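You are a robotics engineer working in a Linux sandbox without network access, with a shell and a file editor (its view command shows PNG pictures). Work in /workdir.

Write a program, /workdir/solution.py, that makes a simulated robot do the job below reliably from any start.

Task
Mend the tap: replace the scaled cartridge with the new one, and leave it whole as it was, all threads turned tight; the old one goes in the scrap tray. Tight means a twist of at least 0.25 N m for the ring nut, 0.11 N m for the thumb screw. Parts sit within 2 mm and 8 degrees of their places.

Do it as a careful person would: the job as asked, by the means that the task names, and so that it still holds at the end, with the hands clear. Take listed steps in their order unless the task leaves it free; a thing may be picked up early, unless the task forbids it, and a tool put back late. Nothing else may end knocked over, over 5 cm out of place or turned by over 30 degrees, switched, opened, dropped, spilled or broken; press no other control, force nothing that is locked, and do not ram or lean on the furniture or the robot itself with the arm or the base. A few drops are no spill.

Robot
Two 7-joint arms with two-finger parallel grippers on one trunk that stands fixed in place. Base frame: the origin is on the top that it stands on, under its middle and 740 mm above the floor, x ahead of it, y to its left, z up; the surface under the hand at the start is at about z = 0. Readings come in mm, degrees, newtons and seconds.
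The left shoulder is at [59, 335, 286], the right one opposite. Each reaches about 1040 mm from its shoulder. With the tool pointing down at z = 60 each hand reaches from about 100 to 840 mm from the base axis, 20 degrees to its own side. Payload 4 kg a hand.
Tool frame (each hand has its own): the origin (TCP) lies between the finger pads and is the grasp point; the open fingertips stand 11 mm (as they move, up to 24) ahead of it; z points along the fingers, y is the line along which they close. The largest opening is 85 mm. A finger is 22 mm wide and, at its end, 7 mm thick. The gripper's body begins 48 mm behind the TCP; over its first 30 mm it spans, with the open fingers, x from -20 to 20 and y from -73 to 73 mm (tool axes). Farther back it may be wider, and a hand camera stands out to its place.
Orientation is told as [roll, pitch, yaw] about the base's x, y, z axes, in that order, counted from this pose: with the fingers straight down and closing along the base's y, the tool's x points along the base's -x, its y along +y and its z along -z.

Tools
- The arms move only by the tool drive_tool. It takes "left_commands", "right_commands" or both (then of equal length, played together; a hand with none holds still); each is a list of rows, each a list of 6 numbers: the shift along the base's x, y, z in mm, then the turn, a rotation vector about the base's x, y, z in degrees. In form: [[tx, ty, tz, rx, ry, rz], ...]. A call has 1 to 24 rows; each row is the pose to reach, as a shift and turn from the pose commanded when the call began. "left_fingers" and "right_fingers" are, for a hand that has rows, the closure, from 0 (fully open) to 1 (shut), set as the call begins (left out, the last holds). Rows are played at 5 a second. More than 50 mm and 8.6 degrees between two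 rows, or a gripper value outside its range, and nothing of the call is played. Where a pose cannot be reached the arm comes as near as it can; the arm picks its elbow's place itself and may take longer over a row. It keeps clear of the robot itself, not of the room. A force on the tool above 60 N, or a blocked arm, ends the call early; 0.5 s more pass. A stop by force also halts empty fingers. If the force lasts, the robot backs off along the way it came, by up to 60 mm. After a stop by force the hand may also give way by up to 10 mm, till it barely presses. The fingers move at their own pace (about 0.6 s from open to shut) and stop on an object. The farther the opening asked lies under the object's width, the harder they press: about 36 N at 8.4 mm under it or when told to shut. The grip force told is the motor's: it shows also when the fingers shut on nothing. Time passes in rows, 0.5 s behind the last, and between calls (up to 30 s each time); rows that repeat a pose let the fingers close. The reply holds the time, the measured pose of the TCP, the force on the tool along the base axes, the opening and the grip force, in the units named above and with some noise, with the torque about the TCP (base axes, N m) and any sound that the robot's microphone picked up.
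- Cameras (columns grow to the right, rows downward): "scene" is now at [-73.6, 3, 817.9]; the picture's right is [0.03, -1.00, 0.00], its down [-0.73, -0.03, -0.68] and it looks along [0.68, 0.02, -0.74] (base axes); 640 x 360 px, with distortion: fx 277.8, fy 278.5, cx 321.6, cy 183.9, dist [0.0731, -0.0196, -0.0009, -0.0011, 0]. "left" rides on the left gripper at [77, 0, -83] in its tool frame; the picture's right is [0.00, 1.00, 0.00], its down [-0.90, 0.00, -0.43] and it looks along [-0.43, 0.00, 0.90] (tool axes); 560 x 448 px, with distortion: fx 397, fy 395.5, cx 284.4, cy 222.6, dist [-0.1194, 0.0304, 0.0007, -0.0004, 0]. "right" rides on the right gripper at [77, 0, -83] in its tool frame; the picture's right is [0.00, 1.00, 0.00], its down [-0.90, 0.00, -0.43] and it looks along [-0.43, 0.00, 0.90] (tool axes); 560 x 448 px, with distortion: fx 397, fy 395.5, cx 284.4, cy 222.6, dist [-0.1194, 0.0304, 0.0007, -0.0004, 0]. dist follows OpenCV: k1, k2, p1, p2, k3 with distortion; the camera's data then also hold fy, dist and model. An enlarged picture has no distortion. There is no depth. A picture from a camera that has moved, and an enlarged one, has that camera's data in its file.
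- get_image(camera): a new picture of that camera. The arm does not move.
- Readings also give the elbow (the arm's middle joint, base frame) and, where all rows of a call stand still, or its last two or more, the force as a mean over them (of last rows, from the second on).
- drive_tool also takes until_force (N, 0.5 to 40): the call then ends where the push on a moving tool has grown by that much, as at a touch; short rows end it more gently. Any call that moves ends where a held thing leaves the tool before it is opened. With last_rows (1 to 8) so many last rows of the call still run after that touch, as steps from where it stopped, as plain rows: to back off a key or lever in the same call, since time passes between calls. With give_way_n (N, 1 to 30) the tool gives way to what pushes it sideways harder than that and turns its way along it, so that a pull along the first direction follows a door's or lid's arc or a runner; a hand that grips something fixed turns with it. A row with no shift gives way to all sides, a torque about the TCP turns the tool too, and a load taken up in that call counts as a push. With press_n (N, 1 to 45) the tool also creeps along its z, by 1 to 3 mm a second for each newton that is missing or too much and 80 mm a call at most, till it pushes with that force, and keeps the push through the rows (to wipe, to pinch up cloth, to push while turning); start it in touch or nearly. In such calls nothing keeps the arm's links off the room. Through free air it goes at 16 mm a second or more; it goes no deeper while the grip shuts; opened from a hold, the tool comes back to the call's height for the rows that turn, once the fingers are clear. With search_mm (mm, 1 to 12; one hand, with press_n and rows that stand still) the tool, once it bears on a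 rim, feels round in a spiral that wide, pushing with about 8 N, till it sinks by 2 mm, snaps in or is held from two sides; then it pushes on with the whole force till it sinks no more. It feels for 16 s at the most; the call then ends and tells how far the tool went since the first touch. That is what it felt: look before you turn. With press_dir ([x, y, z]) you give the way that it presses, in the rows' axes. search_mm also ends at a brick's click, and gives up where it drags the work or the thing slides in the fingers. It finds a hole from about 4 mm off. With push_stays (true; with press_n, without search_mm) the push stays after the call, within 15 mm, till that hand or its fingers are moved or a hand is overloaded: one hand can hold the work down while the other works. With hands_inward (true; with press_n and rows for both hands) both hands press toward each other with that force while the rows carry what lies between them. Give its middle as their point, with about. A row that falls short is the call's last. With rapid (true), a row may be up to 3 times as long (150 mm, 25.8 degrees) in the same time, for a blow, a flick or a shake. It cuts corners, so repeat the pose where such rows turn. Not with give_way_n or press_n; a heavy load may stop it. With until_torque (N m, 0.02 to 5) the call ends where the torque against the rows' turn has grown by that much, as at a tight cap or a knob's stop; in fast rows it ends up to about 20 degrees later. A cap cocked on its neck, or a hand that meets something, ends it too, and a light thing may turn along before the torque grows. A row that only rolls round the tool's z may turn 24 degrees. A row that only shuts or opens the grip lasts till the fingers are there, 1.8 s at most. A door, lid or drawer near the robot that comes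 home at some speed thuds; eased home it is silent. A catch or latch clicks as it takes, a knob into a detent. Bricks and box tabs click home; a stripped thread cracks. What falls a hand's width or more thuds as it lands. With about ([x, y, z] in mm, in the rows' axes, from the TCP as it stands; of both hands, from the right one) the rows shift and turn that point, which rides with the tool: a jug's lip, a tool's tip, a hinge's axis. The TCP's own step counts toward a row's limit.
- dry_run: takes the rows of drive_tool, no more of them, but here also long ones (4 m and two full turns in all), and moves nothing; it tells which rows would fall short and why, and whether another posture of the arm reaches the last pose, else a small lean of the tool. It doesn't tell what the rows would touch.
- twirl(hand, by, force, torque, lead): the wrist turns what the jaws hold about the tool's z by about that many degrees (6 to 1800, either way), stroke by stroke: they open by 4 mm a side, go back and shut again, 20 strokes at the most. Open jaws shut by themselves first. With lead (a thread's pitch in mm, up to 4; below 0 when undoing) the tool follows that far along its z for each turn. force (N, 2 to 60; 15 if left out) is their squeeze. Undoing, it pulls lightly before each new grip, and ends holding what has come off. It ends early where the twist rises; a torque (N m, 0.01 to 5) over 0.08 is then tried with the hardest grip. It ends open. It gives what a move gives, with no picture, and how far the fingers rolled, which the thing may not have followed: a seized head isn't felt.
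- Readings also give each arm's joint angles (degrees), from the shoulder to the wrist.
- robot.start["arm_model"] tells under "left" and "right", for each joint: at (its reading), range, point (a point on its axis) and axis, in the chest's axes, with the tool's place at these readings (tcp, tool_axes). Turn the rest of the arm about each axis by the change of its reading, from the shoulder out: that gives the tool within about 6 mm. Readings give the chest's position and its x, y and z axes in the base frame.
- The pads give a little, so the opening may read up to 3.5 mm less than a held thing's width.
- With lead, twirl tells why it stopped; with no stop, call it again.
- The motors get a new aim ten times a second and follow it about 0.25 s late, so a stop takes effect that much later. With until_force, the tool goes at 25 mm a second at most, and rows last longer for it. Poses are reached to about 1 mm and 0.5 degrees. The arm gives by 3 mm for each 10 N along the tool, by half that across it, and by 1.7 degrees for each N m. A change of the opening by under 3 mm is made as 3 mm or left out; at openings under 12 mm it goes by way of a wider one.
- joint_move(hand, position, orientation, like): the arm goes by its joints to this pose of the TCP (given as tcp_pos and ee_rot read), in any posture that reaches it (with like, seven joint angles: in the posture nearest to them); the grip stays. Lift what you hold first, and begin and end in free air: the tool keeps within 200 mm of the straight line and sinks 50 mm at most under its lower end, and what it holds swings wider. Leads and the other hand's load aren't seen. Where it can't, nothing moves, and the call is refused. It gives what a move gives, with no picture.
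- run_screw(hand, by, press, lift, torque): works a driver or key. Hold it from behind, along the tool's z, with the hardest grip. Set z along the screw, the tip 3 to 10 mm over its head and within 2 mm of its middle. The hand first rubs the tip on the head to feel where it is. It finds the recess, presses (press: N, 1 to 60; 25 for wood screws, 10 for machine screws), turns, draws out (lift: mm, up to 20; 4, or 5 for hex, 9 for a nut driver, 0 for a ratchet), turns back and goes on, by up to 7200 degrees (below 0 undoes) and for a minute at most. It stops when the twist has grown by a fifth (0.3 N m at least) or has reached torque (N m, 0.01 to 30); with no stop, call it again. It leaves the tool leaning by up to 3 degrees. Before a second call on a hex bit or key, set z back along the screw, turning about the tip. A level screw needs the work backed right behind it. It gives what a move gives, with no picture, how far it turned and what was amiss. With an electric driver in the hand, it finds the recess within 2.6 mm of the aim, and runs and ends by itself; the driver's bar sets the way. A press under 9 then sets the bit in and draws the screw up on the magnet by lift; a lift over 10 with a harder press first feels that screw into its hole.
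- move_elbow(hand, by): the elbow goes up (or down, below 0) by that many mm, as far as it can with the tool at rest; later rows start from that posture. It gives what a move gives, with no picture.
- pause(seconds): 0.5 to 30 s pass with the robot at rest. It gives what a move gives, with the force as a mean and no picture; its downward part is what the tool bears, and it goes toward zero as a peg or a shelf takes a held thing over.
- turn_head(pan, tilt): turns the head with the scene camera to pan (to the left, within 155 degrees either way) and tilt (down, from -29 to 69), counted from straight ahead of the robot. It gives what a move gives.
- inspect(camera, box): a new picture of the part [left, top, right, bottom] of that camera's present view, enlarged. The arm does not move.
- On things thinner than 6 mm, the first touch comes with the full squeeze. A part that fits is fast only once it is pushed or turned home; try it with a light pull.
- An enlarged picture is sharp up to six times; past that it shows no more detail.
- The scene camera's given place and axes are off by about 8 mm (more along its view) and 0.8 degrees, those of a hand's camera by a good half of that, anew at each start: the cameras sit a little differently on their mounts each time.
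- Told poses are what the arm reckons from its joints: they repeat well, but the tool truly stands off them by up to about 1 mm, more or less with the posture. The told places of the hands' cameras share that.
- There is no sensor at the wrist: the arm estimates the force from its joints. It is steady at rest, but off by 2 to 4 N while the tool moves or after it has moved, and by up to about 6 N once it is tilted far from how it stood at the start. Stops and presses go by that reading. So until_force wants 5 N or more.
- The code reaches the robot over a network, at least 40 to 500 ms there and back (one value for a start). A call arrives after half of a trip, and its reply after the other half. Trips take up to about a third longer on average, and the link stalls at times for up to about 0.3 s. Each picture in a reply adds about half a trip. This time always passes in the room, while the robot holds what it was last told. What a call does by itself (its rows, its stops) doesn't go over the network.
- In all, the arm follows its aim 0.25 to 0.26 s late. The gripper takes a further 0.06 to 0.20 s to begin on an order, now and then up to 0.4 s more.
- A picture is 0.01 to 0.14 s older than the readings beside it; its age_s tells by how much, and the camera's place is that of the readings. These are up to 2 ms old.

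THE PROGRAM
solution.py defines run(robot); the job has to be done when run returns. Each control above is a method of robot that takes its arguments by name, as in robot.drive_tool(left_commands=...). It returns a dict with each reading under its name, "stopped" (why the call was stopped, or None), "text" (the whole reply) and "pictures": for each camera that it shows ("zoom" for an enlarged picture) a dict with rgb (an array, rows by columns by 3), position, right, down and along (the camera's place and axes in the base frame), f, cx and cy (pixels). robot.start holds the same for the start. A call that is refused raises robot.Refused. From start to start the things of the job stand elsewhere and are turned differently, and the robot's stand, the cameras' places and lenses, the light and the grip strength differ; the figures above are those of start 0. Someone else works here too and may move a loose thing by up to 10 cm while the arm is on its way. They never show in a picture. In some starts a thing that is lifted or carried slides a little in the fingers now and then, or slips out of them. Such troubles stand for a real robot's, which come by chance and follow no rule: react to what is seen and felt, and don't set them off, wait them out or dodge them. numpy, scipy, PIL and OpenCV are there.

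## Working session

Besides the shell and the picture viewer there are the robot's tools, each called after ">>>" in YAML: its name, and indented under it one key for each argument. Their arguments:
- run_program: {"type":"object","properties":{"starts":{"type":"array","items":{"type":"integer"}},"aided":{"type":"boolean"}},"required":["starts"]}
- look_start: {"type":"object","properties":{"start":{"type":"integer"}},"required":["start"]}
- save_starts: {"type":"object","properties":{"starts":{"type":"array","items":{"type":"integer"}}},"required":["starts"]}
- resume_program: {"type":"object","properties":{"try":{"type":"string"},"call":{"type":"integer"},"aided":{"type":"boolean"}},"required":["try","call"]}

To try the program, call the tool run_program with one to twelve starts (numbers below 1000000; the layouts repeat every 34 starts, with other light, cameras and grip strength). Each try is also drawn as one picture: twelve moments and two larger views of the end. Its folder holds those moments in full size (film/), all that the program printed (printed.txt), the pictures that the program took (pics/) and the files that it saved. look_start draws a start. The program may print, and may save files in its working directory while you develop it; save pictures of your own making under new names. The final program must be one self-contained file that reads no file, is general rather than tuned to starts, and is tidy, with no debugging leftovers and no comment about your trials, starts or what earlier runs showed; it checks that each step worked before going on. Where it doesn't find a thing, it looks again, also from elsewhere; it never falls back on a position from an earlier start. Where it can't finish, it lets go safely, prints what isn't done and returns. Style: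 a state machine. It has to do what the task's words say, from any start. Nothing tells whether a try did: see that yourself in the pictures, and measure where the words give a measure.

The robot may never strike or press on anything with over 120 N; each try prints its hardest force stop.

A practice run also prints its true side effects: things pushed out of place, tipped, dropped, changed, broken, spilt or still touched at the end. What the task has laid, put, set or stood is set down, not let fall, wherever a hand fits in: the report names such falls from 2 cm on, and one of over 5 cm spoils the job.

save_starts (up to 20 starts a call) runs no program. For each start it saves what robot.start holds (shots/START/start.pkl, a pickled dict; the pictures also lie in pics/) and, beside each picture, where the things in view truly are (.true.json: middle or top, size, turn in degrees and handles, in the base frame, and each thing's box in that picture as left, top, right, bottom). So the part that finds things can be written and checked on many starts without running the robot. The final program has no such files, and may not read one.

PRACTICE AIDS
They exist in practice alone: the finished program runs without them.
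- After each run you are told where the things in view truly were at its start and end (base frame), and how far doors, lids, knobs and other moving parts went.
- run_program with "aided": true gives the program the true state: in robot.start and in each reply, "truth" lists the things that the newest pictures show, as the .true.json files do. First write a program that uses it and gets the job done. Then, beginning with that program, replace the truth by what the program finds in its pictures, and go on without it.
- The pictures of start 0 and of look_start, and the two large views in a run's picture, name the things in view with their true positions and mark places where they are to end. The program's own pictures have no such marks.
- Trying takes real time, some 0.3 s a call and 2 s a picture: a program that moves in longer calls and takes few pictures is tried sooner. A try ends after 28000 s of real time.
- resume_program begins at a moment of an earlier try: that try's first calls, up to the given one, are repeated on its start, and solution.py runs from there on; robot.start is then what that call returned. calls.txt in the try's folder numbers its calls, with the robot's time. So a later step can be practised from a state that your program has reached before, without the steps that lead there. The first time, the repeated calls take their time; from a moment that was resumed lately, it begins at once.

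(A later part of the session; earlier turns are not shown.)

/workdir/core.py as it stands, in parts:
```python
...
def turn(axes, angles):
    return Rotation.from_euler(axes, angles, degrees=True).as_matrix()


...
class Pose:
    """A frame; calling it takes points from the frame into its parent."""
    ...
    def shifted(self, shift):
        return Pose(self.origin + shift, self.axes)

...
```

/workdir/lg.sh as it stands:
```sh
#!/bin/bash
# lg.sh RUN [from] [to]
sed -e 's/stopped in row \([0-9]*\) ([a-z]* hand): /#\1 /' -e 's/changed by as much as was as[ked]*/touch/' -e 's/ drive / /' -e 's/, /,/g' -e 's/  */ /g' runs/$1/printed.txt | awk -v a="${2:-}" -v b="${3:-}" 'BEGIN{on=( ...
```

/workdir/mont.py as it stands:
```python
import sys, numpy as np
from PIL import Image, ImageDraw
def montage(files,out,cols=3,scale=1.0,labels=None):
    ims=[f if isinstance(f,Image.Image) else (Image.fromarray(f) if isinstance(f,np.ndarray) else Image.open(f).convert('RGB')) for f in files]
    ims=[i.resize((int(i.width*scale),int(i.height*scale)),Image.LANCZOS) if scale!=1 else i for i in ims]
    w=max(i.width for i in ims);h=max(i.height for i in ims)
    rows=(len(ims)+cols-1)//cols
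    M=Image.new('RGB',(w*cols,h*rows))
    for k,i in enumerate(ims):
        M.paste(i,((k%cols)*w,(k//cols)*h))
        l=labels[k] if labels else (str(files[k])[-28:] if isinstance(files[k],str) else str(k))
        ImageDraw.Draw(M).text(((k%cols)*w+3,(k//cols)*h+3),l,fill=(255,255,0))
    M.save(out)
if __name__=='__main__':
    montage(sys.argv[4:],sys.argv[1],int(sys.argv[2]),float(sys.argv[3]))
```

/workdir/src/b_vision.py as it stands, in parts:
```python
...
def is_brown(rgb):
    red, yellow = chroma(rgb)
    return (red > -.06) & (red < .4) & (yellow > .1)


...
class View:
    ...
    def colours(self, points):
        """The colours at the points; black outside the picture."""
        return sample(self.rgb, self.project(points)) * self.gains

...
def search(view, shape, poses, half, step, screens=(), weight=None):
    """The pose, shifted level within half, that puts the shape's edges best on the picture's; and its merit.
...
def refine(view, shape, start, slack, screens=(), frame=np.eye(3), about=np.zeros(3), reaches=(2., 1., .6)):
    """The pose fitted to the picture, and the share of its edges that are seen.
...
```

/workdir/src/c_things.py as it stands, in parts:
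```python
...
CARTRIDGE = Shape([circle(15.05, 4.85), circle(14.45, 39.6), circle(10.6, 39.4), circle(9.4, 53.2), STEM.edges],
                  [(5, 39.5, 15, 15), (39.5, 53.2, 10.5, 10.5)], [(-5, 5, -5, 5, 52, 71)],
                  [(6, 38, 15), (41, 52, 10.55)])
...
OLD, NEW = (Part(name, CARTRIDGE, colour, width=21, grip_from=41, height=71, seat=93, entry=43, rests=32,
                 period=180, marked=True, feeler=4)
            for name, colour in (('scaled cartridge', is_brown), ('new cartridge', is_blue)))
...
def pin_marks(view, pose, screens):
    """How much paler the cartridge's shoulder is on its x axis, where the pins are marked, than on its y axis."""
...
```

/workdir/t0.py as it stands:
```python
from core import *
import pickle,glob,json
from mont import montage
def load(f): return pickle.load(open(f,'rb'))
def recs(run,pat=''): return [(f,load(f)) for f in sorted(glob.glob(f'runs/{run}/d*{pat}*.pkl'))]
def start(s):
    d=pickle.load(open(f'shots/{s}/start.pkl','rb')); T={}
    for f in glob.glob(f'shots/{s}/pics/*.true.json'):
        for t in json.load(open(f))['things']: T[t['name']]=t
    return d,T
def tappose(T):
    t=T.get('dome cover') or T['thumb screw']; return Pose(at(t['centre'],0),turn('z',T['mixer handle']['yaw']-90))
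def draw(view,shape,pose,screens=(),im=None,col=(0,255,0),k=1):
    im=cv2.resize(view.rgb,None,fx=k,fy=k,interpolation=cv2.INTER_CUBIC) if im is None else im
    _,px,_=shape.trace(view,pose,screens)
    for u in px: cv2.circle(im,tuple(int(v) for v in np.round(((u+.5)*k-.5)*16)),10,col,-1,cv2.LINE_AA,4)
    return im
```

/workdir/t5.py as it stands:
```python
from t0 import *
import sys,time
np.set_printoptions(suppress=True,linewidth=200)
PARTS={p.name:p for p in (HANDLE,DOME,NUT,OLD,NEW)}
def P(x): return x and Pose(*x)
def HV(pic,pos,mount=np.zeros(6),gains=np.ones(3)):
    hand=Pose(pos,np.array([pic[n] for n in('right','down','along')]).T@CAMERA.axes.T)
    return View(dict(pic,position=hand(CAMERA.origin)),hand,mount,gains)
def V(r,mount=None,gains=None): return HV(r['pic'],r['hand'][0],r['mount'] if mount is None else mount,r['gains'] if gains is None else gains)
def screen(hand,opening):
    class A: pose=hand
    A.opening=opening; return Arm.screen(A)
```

```bash
cd /workdir && ./lg.sh 023_start2 | grep -v 'locate\|sight\|tray' | cut -c1-150; echo; ./lg.sh 023_start26 "put on the new" | cut -c1-150; python3 -c "
from t0 import *
d,T=start(0); m=d['arm_model']['right']; print({k:(np.round(v,1).tolist()) for k,v in m.items()})"
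```

```text
== survey 
== calibrate t0 j[-8.0,15.0,32.0,84.0,-8.0,83.0,-140.0]
 [40] p[380.9,249.6,205.3] r[-0.1,-0.2,179.7] F[-2.2,-0.1,1.7] w6.0 #11 touch 
 [41] 8 p[380.8,249.6,205.2] r[0.0,0.0,-180.0] F[-3.8,0.8,8.0] w6.0 
 feel (181.0,6) -0.03
== unscrew the thumb screw t42 j[10.0,10.0,-5.0,114.0,1.0,56.0,-15.0]
 [144] p[380.5,250.1,195.5] r[0.2,0.2,-125.0] F[-2.2,2.8,-0.6] w20.0 #6 touch 
== take off the handle t146 j[46.0,12.0,38.0,118.0,-9.0,52.0,-58.0]
 close True 38.0 39.0 [-180.0,-0.1] ([-0.31,0.02,26.23],[-180.0,-0.1,179.6])
== park the handle t157 j[37.0,11.0,27.0,117.0,-6.0,54.0,-6.0]
 held [-1.39,-0.74,27.61] [179.5,-0.6,180.0] => [259.2,115.4,208.7] y179.1 t0.3 [0.78,0.74] true [259.5,115.0,221.0] y-90.0 t4
 [166] p[262.6,113.9,27.2] r[-0.3,-0.5,-179.5] F[1.3,1.4,1.5] w38.0 #10 touch 
== take off the dome cover t169 j[54.0,24.0,10.0,132.0,-12.0,25.0,-34.0]
 close True 49.9 38.9 [-190.1,0.0] ([-0.33,-0.01,24.33],[-170.0,-0.1,-179.8])
 [180] p[380.9,249.8,152.3] r[-0.1,0.1,169.9] F[-0.9,-0.1,-1.3] w49.9 heard: pop 
== park the dome cover t185 j[38.0,11.0,28.0,117.0,-6.0,53.0,4.0]
 held [-0.56,-1.11,24.21] [-170.0,1.1,180.0] => [215.8,10.3,211.3] y-180.0 t1.3 [0.79,0.79] true [215.0,10.0,226.0] y-90.0 t0
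 [194] p[215.6,8.4,25.1] r[-0.1,1.3,169.9] F[-2.1,1.9,2.2] w49.9 #10 touch 
== unscrew the ring nut t198 j[70.0,29.0,7.0,123.0,-6.0,28.0,-49.0]
 [275] p[380.2,250.1,143.6] r[0.0,0.1,-125.1] F[-1.6,0.2,0.8] w43.9 #7 touch 
== take off the ring nut t277 j[64.0,29.0,69.0,123.0,-35.0,51.0,-29.0]
 close True 43.7 38.4 [-190.1,-0.1] ([-0.43,0.02,25.73],[-170.0,-0.2,179.7])
== park the ring nut t293 j[61.0,16.0,59.0,117.0,-16.0,56.0,16.0]
 held [-0.46,-1.28,21.73] [-170.0,1.2,179.9] => [95.9,40.3,214.0] y150.0 t1.5 [0.87,0.87] true [95.0,40.0,224.0] y45.0 t0
 [302] p[95.2,38.7,25.4] r[0.1,1.2,140.0] F[-1.3,-1.3,-0.1] w43.7 OUT OF REACH
 [303] p[95.2,38.5,25.5] r[0.1,1.2,140.0] F[-1.4,-1.3,-0.1] w43.7 OUT OF REACH
== take off the scaled cartridge t306 j[99.0,25.0,19.0,134.0,-18.0,22.0,-25.0]
 close True 20.8 39.4 [-189.9,-0.1] ([0.4,0.0,64.33],[-80.2,-0.1,180.0])
== scrap the scaled cartridge t327 j[65.0,16.0,64.0,117.0,-17.0,57.0,17.0]
 held [-1.32,-1.59,66.78] [-79.9,-0.3,-179.9] => [351.7,-37.1,169.9] y-129.9 t0.4 [0.73,0.71] true [351.0,-38.0,208.0] y-130.0 t0
 [341] p[352.4,-41.6,68.8] r[-0.1,-0.2,130.1] F[-0.5,1.0,1.6] w20.8 #10 touch 
== fetch the new cartridge t345 j[79.0,35.0,43.0,94.0,-26.0,63.0,22.0]
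 marks 0.83
 close True 20.8 38.8 [-183.8,-15.1] ([13.15,0.0,65.67],[-108.6,-15.1,180.0])
== put on the new cartridge t361 j[125.0,-29.0,114.0,139.0,32.0,50.0,-33.0]
 held [10.66,0.17,68.7] [-109.8,-15.4,179.3] => [377.9,248.8,166.7] y-91.3 t0.6 [0.79,0.79] true [379.0,249.0,204.0] y-91.0 t0
 [369] p[387.9,252.7,186.4] r[-0.2,-15.5,-160.4] F[-2.5,-0.9,1.4] w20.8 #12 touch 
 [370] p[387.4,253.0,185.9] r[0.4,-15.0,-160.6] F[-1.4,-0.6,-0.9] w20.8 #3 touch 
 [373] 25 p[388.4,252.8,172.4] r[0.3,-15.4,-160.6] F[-4.3,0.8,16.6] w20.8 
 [375] 40 p[388.1,252.0,156.4] r[0.1,-15.5,-160.6] F[-9.1,2.3,38.5] w20.8 
== push home the new cartridge t376 j[145.0,-37.0,120.0,110.0,24.0,64.0,-55.0]
 [385] p[381.1,249.8,188.3] r[0.0,-0.1,179.6] F[-1.5,-0.2,0.9] w4.4 #11 touch 
 [387] 22 p[381.6,247.7,187.8] r[0.0,0.0,-179.9] F[-6.7,-1.1,21.9] w0.0 
 [388] 8 p[381.5,247.9,188.0] r[0.1,0.0,-179.9] F[-4.2,-2.3,9.0] w0.0 
 [389] p[380.7,251.7,200.7] r[0.1,0.0,179.7] F[-3.1,-0.9,-1.7] w3.9 #2 the held thing left the tool; 
== push home the new cartridge t389 j[135.0,-24.0,107.0,118.0,27.0,58.0,-41.0]
 [394] p[381.0,249.4,188.3] r[0.1,-0.1,179.6] F[-1.8,0.1,2.2] w3.9 #10 touch 
 [396] 22 p[381.9,247.4,187.7] r[-0.1,0.1,179.6] F[-3.7,-0.9,18.4] w0.0 
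 [397] 8 p[381.8,247.5,187.8] r[0.0,0.2,179.6] F[-0.5,-1.2,7.8] w0.0 
 [398] p[379.6,251.4,200.0] r[-0.2,-0.1,179.7] F[-3.3,0.9,-0.4] w3.9 #2 the held thing left the tool; 
== push home the new cartridge t398 j[135.0,-24.0,107.0,118.0,27.0,58.0,-42.0]
 [403] p[381.0,249.9,188.3] r[0.3,0.0,179.7] F[-1.3,0.0,2.2] w3.9 #10 touch 
 [405] 22 p[381.4,248.5,187.7] r[0.0,0.2,179.6] F[-3.2,1.2,19.4] w0.0 
 [407] 8 p[381.4,248.5,187.8] r[0.2,0.2,179.6] F[-1.0,-0.4,8.5] w0.0 
 [407] p[380.4,250.7,199.8] r[-0.2,-0.5,179.6] F[-2.5,-0.4,-1.4] w3.9 #2 the held thing left the tool; 
== push home the new cartridge t407 j[136.0,-24.0,107.0,117.0,27.0,59.0,-42.0]
 [412] p[380.8,250.2,188.3] r[0.2,-0.5,179.6] F[-2.3,0.8,2.1] w3.9 #11 touch 
 [414] 22 p[381.3,248.2,187.9] r[0.2,-0.3,179.6] F[-6.6,-0.1,22.1] w0.0 
 [416] 8 p[381.3,248.3,188.0] r[0.3,-0.4,179.6] F[-4.0,-1.6,8.9] w0.0 
 [416] p[381.0,251.0,200.4] r[-0.2,-0.5,179.6] F[-1.2,0.3,-2.3] w3.9 #2 the held thing left the tool; 
== push home the new cartridge t416 j[136.0,-24.0,106.0,117.0,28.0,59.0,-43.0]
 [421] p[380.4,249.7,188.2] r[0.3,-0.5,179.6] F[-2.3,-0.5,1.2] w3.9 #10 touch 
 [423] 22 p[380.7,249.2,187.8] r[-0.1,-0.4,179.6] F[-6.6,1.4,22.9] w3.9 
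 [424] 8 p[380.7,249.2,188.0] r[0.1,-0.5,179.6] F[-3.8,0.5,9.3] w3.9 
 feel (164,4,22) -0.22
== fetch the ring nut t425 j[135.0,-25.0,106.0,117.0,28.0,59.0,-43.0]
 close True 43.9 38.9 [89.7,0.0] ([1.36,0.0,25.73],[-120.2,-0.1,180.0])
== put on the ring nut t441 j[115.0,28.0,42.0,135.0,-39.0,30.0,49.0]
 held [1.04,-1.04,25.69] [-120.2,1.6,179.8] => [380.6,251.2,210.1] y-135.1 t1.5 [0.91,0.9] true [379.0,251.0,220.0] y119.0 t0
 [454] p[379.7,249.8,152.5] r[0.0,1.5,165.0] F[-1.8,2.8,-0.6] w43.9 #10 touch 
 [455] p[379.5,249.9,149.0] r[-0.1,1.6,165.1] F[-2.6,0.5,1.9] w43.9 #4 touch 
 [456] p[379.5,249.9,149.0] r[-0.1,1.6,165.1] F[-2.3,0.5,2.0] w43.9 #3 touch 
== tighten the ring nut t458 j[143.0,-26.0,117.0,124.0,33.0,47.0,-32.0]
 [463] p[380.8,249.3,166.4] r[0.3,1.8,165.1] F[-2.2,1.5,1.9] w28.3 #7 touch 
 [464] p[380.9,248.9,166.3] r[-0.1,1.6,165.1] F[-3.3,1.3,1.8] w28.1 #3 touch 
 [465] 8 p[380.9,248.9,166.2] r[-0.1,1.5,165.1] F[-4.3,1.9,7.2] w28.3 
 feel (138,28) 4.47
 [570] twirl p[380.4,249.9,143.2] r[0.1,-0.1,-166.6] F[-1.8,1.0,-0.6] w65.5 the twist at the wrist rose to the torque asked for 
 [577] p[381.2,249.2,161.5] r[0.1,-0.1,-166.6] F[-1.8,-1.0,0.6] w27.6 #11 touch 
 [578] 8 p[381.2,249.3,161.4] r[0.1,-0.1,-166.6] F[-3.1,-1.8,8.5] w27.6 
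 feel (138,28) -0.33
== fetch the dome cover t579 j[138.0,-29.0,106.0,120.0,34.0,56.0,-63.0]
 [583] p[265.0,36.2,236.9] r[-0.1,0.1,136.0] F[-2.0,1.2,-0.4] w84.8 OUT OF REACH
Stopped: the arm did not get through (out of reach). Not done: fetch the dome cover; put on the dome cover; push home the dome cover; fetch the handle
END {'new cartridge': '[380.0,250.0,129.0] y-89.0 t0','mixer handle': '[229.0,114.0,13.0] y-90.0 t0','ring nut': '[380.0,250.0,129.0] y116.0 t0','dome

== put on the new cartridge t374 j[-8.0,22.0,-53.0,136.0,36.0,39.0,27.0]
 held [3.51,-0.03,66.9] [168.7,-5.5,178.9] => [381.3,-250.6,168.9] y-93.6 t1.4 [0.65,0.64] true [381.0,-249.0,205.0] y87.0 t1
 [382] p[380.3,-246.9,189.0] r[0.0,-5.4,-78.9] F[-1.4,-1.1,0.8] w20.4 #9 touch 
 [384] p[380.4,-247.1,184.6] r[-0.1,-5.7,-79.1] F[-0.5,-1.2,-0.5] w20.4 #5 touch 
 [385] p[380.5,-247.1,184.0] r[-0.2,-5.8,-79.1] F[-0.1,-0.8,-1.8] w20.4 #3 touch 
 [387] 25 p[380.5,-247.4,161.1] r[0.1,-5.6,-79.0] F[-2.5,-2.0,13.1] w20.4 
 [390] 40 p[380.8,-247.9,156.7] r[0.3,-6.0,-79.3] F[-8.1,-8.3,39.0] w20.4 
== push home the new cartridge t391 j[-21.0,25.0,-53.0,119.0,33.0,51.0,50.0]
 [397] move_ p[380.8,-247.9,233.9] r[-0.1,-2.3,-136.5] F[-1.1,-1.6,0.4] w44.4 OUT OF REACH
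 [404] p[380.9,-249.7,188.8] r[-0.1,0.1,179.7] F[-0.4,-0.9,0.9] w0.0 #11 touch 
 [406] 22 p[382.6,-251.0,188.2] r[0.2,0.4,179.9] F[-1.9,-5.9,21.4] w0.0 
 [408] 8 p[382.4,-251.0,188.4] r[0.2,0.3,179.9] F[1.8,-4.6,7.7] w0.0 
 [409] p[379.6,-248.0,198.9] r[-0.1,-0.2,180.0] F[-0.5,-0.5,1.6] w4.0 #2 the held thing left the tool; 
== push home the new cartridge t409 j[-1.0,12.0,-18.0,116.0,4.0,53.0,-19.0]
 [414] p[380.8,-249.4,188.5] r[-0.1,-0.2,180.0] F[-1.0,-1.7,1.3] w4.0 #11 touch 
 [416] 22 p[382.6,-250.0,188.0] r[0.1,-0.1,179.9] F[-4.3,-3.6,23.0] w0.0 
 [418] 8 p[382.2,-250.1,188.1] r[0.1,-0.2,179.9] F[-0.9,-2.1,9.1] w0.0 
 [419] p[380.0,-248.7,199.7] r[0.0,-0.3,179.9] F[-2.1,-1.9,-0.1] w4.0 #2 the held thing left the tool; 
== push home the new cartridge t419 j[-1.0,12.0,-18.0,116.0,4.0,53.0,-19.0]
 [424] p[381.1,-249.5,188.3] r[0.0,-0.4,179.9] F[-1.0,-1.4,0.0] w4.0 #10 touch 
 [426] 22 p[381.9,-250.1,188.0] r[0.2,0.0,179.9] F[-5.3,-4.6,22.7] w0.0 
 [427] 8 p[381.9,-250.1,188.2] r[0.1,-0.1,179.9] F[-1.3,-3.3,6.5] w0.0 
 [428] p[380.2,-249.2,198.3] r[0.1,-0.4,179.9] F[-1.0,-0.7,-2.0] w4.0 #2 the held thing left the tool; 
== push home the new cartridge t428 j[-1.0,12.0,-17.0,116.0,4.0,53.0,-19.0]
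 [433] p[380.9,-249.7,188.6] r[0.1,-0.5,179.9] F[-1.0,-1.7,1.2] w4.0 #10 touch 
 [435] 22 p[381.9,-249.5,188.0] r[0.0,0.0,179.9] F[-3.3,-3.0,21.0] w0.0 
 [436] 8 p[381.8,-249.5,188.1] r[0.0,-0.2,179.8] F[-0.8,-3.5,7.6] w0.0 
 [437] p[380.4,-250.0,199.3] r[0.0,-0.3,179.9] F[-0.3,-2.5,0.7] w4.0 #2 the held thing left the tool; 
== push home the new cartridge t437 j[-1.0,12.0,-17.0,116.0,4.0,53.0,-19.0]
 [443] p[381.5,-249.4,188.3] r[0.0,-0.4,179.9] F[-0.3,-2.1,1.2] w0.0 #11 touch 
 [444] 22 p[382.0,-249.6,188.0] r[0.1,0.0,179.9] F[-3.2,-3.5,21.9] w0.0 
 [446] 8 p[381.8,-249.7,188.1] r[0.1,-0.2,179.9] F[-0.5,-4.2,8.2] w0.0 
 [447] p[380.3,-249.7,199.0] r[0.1,-0.4,179.9] F[-0.7,-1.4,0.5] w4.0 #2 the held thing left the tool; 
Stopped: 5 attempts to push home the new cartridge failed. Not done: push home the new cartridge; fetch the ring nut; put on the ring nut; tighten the
END {'new cartridge': '[381.0,-249.0,129.0] y90.0 t0','mixer handle': '[230.0,-116.0,13.0] y-89.0 t0','ring nut': '[112.0,-41.0,10.0] y106.0 t0','domeTraceback (most recent call last):
  File "<string>", line 3, in <module>
    d,T=start(0); m=d['arm_model']['right']; print({k:(np.round(v,1).tolist()) for k,v in m.items()})
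                                                       ~~~~~~~~^^^^^
    return _wrapfunc(a, 'round', decimals=decimals, out=out)
    return _wrapit(obj, method, *args, **kwds)
    result = getattr(arr, method)(*args, **kwds)
numpy._core._exceptions._UFuncOutputCastingError: Cannot cast ufunc 'multiply' output from dtype('float64') to dtype('bool') with casting rule 'same_kind'
```

```bash
cd /workdir && python3 -c "
from t0 import *
d,T=start(0); m=d['arm_model']['left']; print(m)"; tail -3 runs/023_start2/calls.txt | cut -c1-300; grep -c . runs/023_start2/calls.txt; grep -n "joint_move\|move_elbow" runs/023_start*/calls.txt | cut -c1-120 | head -20; nproc
```

```text
{'at': [-9.77, 15.35, -42.97, 83.55, 10.46, 85.0, 146.83], 'range': [[-175.0, 175.0], [-126.0, 126.0], [-175.0, 175.0], [2.0, 145.0], [-175.0, 175.0], [-117.0, 117.0], [-175.0, 175.0]], 'point': [[60.0, 330.0, -128.3], [59.1, 335.3, 0.0], [112.9, 351.0, 202.9], [164.4, 355.2, 406.9], [335.2, 236.6, 390.5], [423.6, 178.9, 381.6], [423.9, 178.5, 214.2]], 'axis': [[0.0, 0.0, -1.0], [-0.1696, 0.9855, 0.0], [0.2609, 0.0449, 0.9643], [0.5237, 0.8326, -0.1804], [0.8352, -0.5435, -0.0842], [0.5455, 0.8381, 0.0005], [0.0028, -0.0012, -1.0]], 'slides': [False, False, False, False, False, False, False], 'tcp': [424.3, 178.3, 72.1], 'tool_axes': [[-1.0, -0.0019, -0.0028], [-0.0019, 1.0, -0.0012], [0.0028, -0.0012, -1.0]]}
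266 585.7 s pause
267 585.7 s get_image
268 585.8 s get_image
268
runs/023_start26/calls.txt:175:175 396.6 s move_elbow
2
```

```bash
cd /workdir && cat > c10.py <<'E'
from t5 import *
for s in range(34):
    d,T=start(s); c=T.get('new cartridge'); h=T.get('cartridge holder')
    if c and (c['tilt'] or c['centre'][2]!=36) or not c: print(s,c,h and h['centre'])
M=load('my/mounts.pkl'); ims=[]
for run in ('023_start0','023_start2','023_start26'):
    r=load(f'runs/{run}/d022.pkl'); v=V(r,M[run][0]); print(r['truth']['scaled cartridge']); ims.append(v.rgb)
montage(ims,'my/m.png',3,.8)
E
python3 c10.py
```

```text
5 {'name': 'new cartridge', 'centre': [448.0, 109.0, 33.0], 'size': [30.0, 30.0, 71.0], 'yaw': 81.0, 'tilt': 0, 'foot_top_z': [-3.0, 68.0], 'box': [148, 147, 183, 184]} [285.0, 0.0, 9.0]
{'name': 'scaled cartridge', 'centre': [890.0, -8.0, 39.0], 'size': [30.0, 30.0, 71.0], 'yaw': -20.0, 'tilt': 13, 'foot_top_z': [1.0, 77.0]}
{'name': 'scaled cartridge', 'centre': [345.0, -35.0, 39.0], 'size': [30.0, 30.0, 71.0], 'yaw': -130.0, 'tilt': 13, 'foot_top_z': [1.0, 77.0]}
{'name': 'scaled cartridge', 'centre': [354.0, -542.0, 40.0], 'size': [30.0, 30.0, 71.0], 'yaw': -140.0, 'tilt': 0, 'foot_top_z': [4.0, 75.0]}
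```

View /workdir/my/m.png

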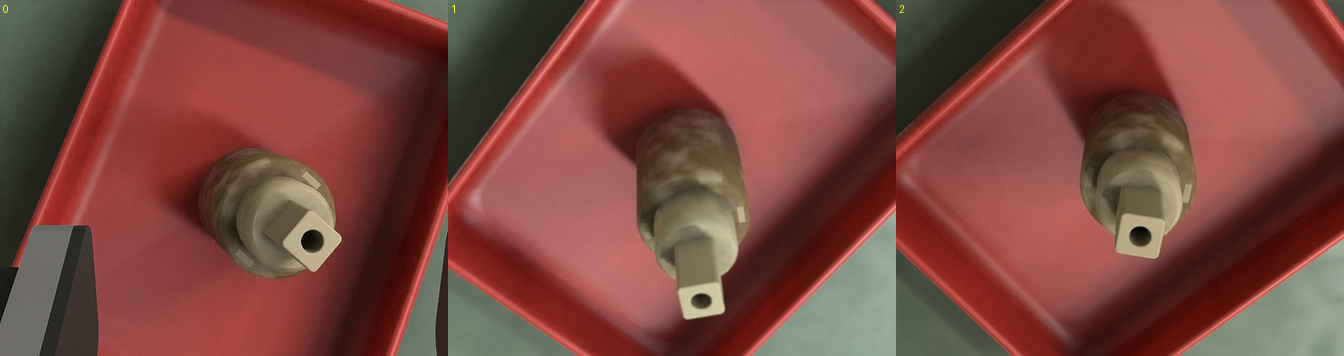

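```bash
cd /workdir && git status 2>/dev/null | head -2; cp -r src src_023 && tail -22 src/c_things.py && cat > c11.py <<'E'
from t5 import *
M=load('my/mounts.pkl')
for run in ('023_start0','023_start2','023_start26'):
    r=load(f'runs/{run}/d022.pkl'); v=V(r,M[run][0]); t=r['truth']['scaled cartridge']; sc=[screen(v.hand,r['width'])]
    c=np.array(t['centre'],float)
    poses=[Pose(c,turn('xz',[a,t['yaw']+y])) for a in (-13,0,13) for y in (0,90)]; poses=[p.shifted(-p.axes[:,2]*35.5) for p in poses]
    p,m=search(v,CARTRIDGE,poses,3,.5,sc); p,sh=refine(v,CARTRIDGE,p,[1,1,.5,2,2,2],sc)
    print(t['centre'],t['yaw'],p(OLD.middle).round(1),p.origin.round(1),Rotation.from_matrix(p.axes).as_euler('xyz',degrees=True).round(1),round(m,2),round(sh,2),pin_marks(v,p,sc),is_brown(v.colours(p(OLD.skin))).mean())
E
python3 c11.py
```

```text
    pallor = []
    for yaw in (0, 90):
        points = np.vstack([pose.spun(yaw + back)(patch) for back in (0, 180)])
        seen = ~view.hidden(points, [CARTRIDGE.screen(pose), *screens])
        red, yellow = chroma(view.colours(points))
        pallor.append(np.mean((red + yellow)[seen]) if seen.sum() > 4 else np.nan)
    return pallor[0] - pallor[1]


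def fit_held(view, part, expected, screens):
    """The pose of a part between the fingers, where it can slide and pivot; and the share of its edges seen."""
    frame, pivot = view.hand.axes, (part.grip_from + 6) * UP
    slack = [1.5, .3, 1.5, .3, 3, 2 * part.marked]

    def around(pose, shifts, tilts):
        return [pose.nudged(np.array([0, 0, z, 0, tilt, 0]), frame, pivot) for z in shifts for tilt in tilts]

    pose, share = refine(view, part.shape, expected, slack, screens, frame, pivot, (.8, .6))
    slid, _ = search(view, part.shape, around(expected, range(-9, 16, 3), range(-20, 21, 5)), 10, 1.25, screens)
    slid, _ = search(view, part.shape, around(slid, range(-3, 4), range(-6, 7, 2)), 2.4, .4, screens)
    slid, slid_share = refine(view, part.shape, slid, slack, screens, frame, pivot, (1., .8, .6))
    return (slid, slid_share) if slid_share > share + .04 else (pose, share)
[890.0, -8.0, 39.0] -20.0 [890.3  -9.1  39.5] [893.1  -1.3   5. ] [ 13.4   0.1 -20. ] 0.43 0.7 -0.19825108 1.0
[345.0, -35.0, 39.0] -130.0 [344.7 -35.5  39.2] [351.  -40.6   4.7] [  13.2    0.1 -130. ] 0.47 0.64 -0.17508551 1.0
[354.0, -542.0, 40.0] -140.0 [ 353.8 -542.7   40. ] [ 353.9 -542.6    4.5] [  0.2   0.1 -50.4] 0.47 0.68 0.17180839 1.0
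```

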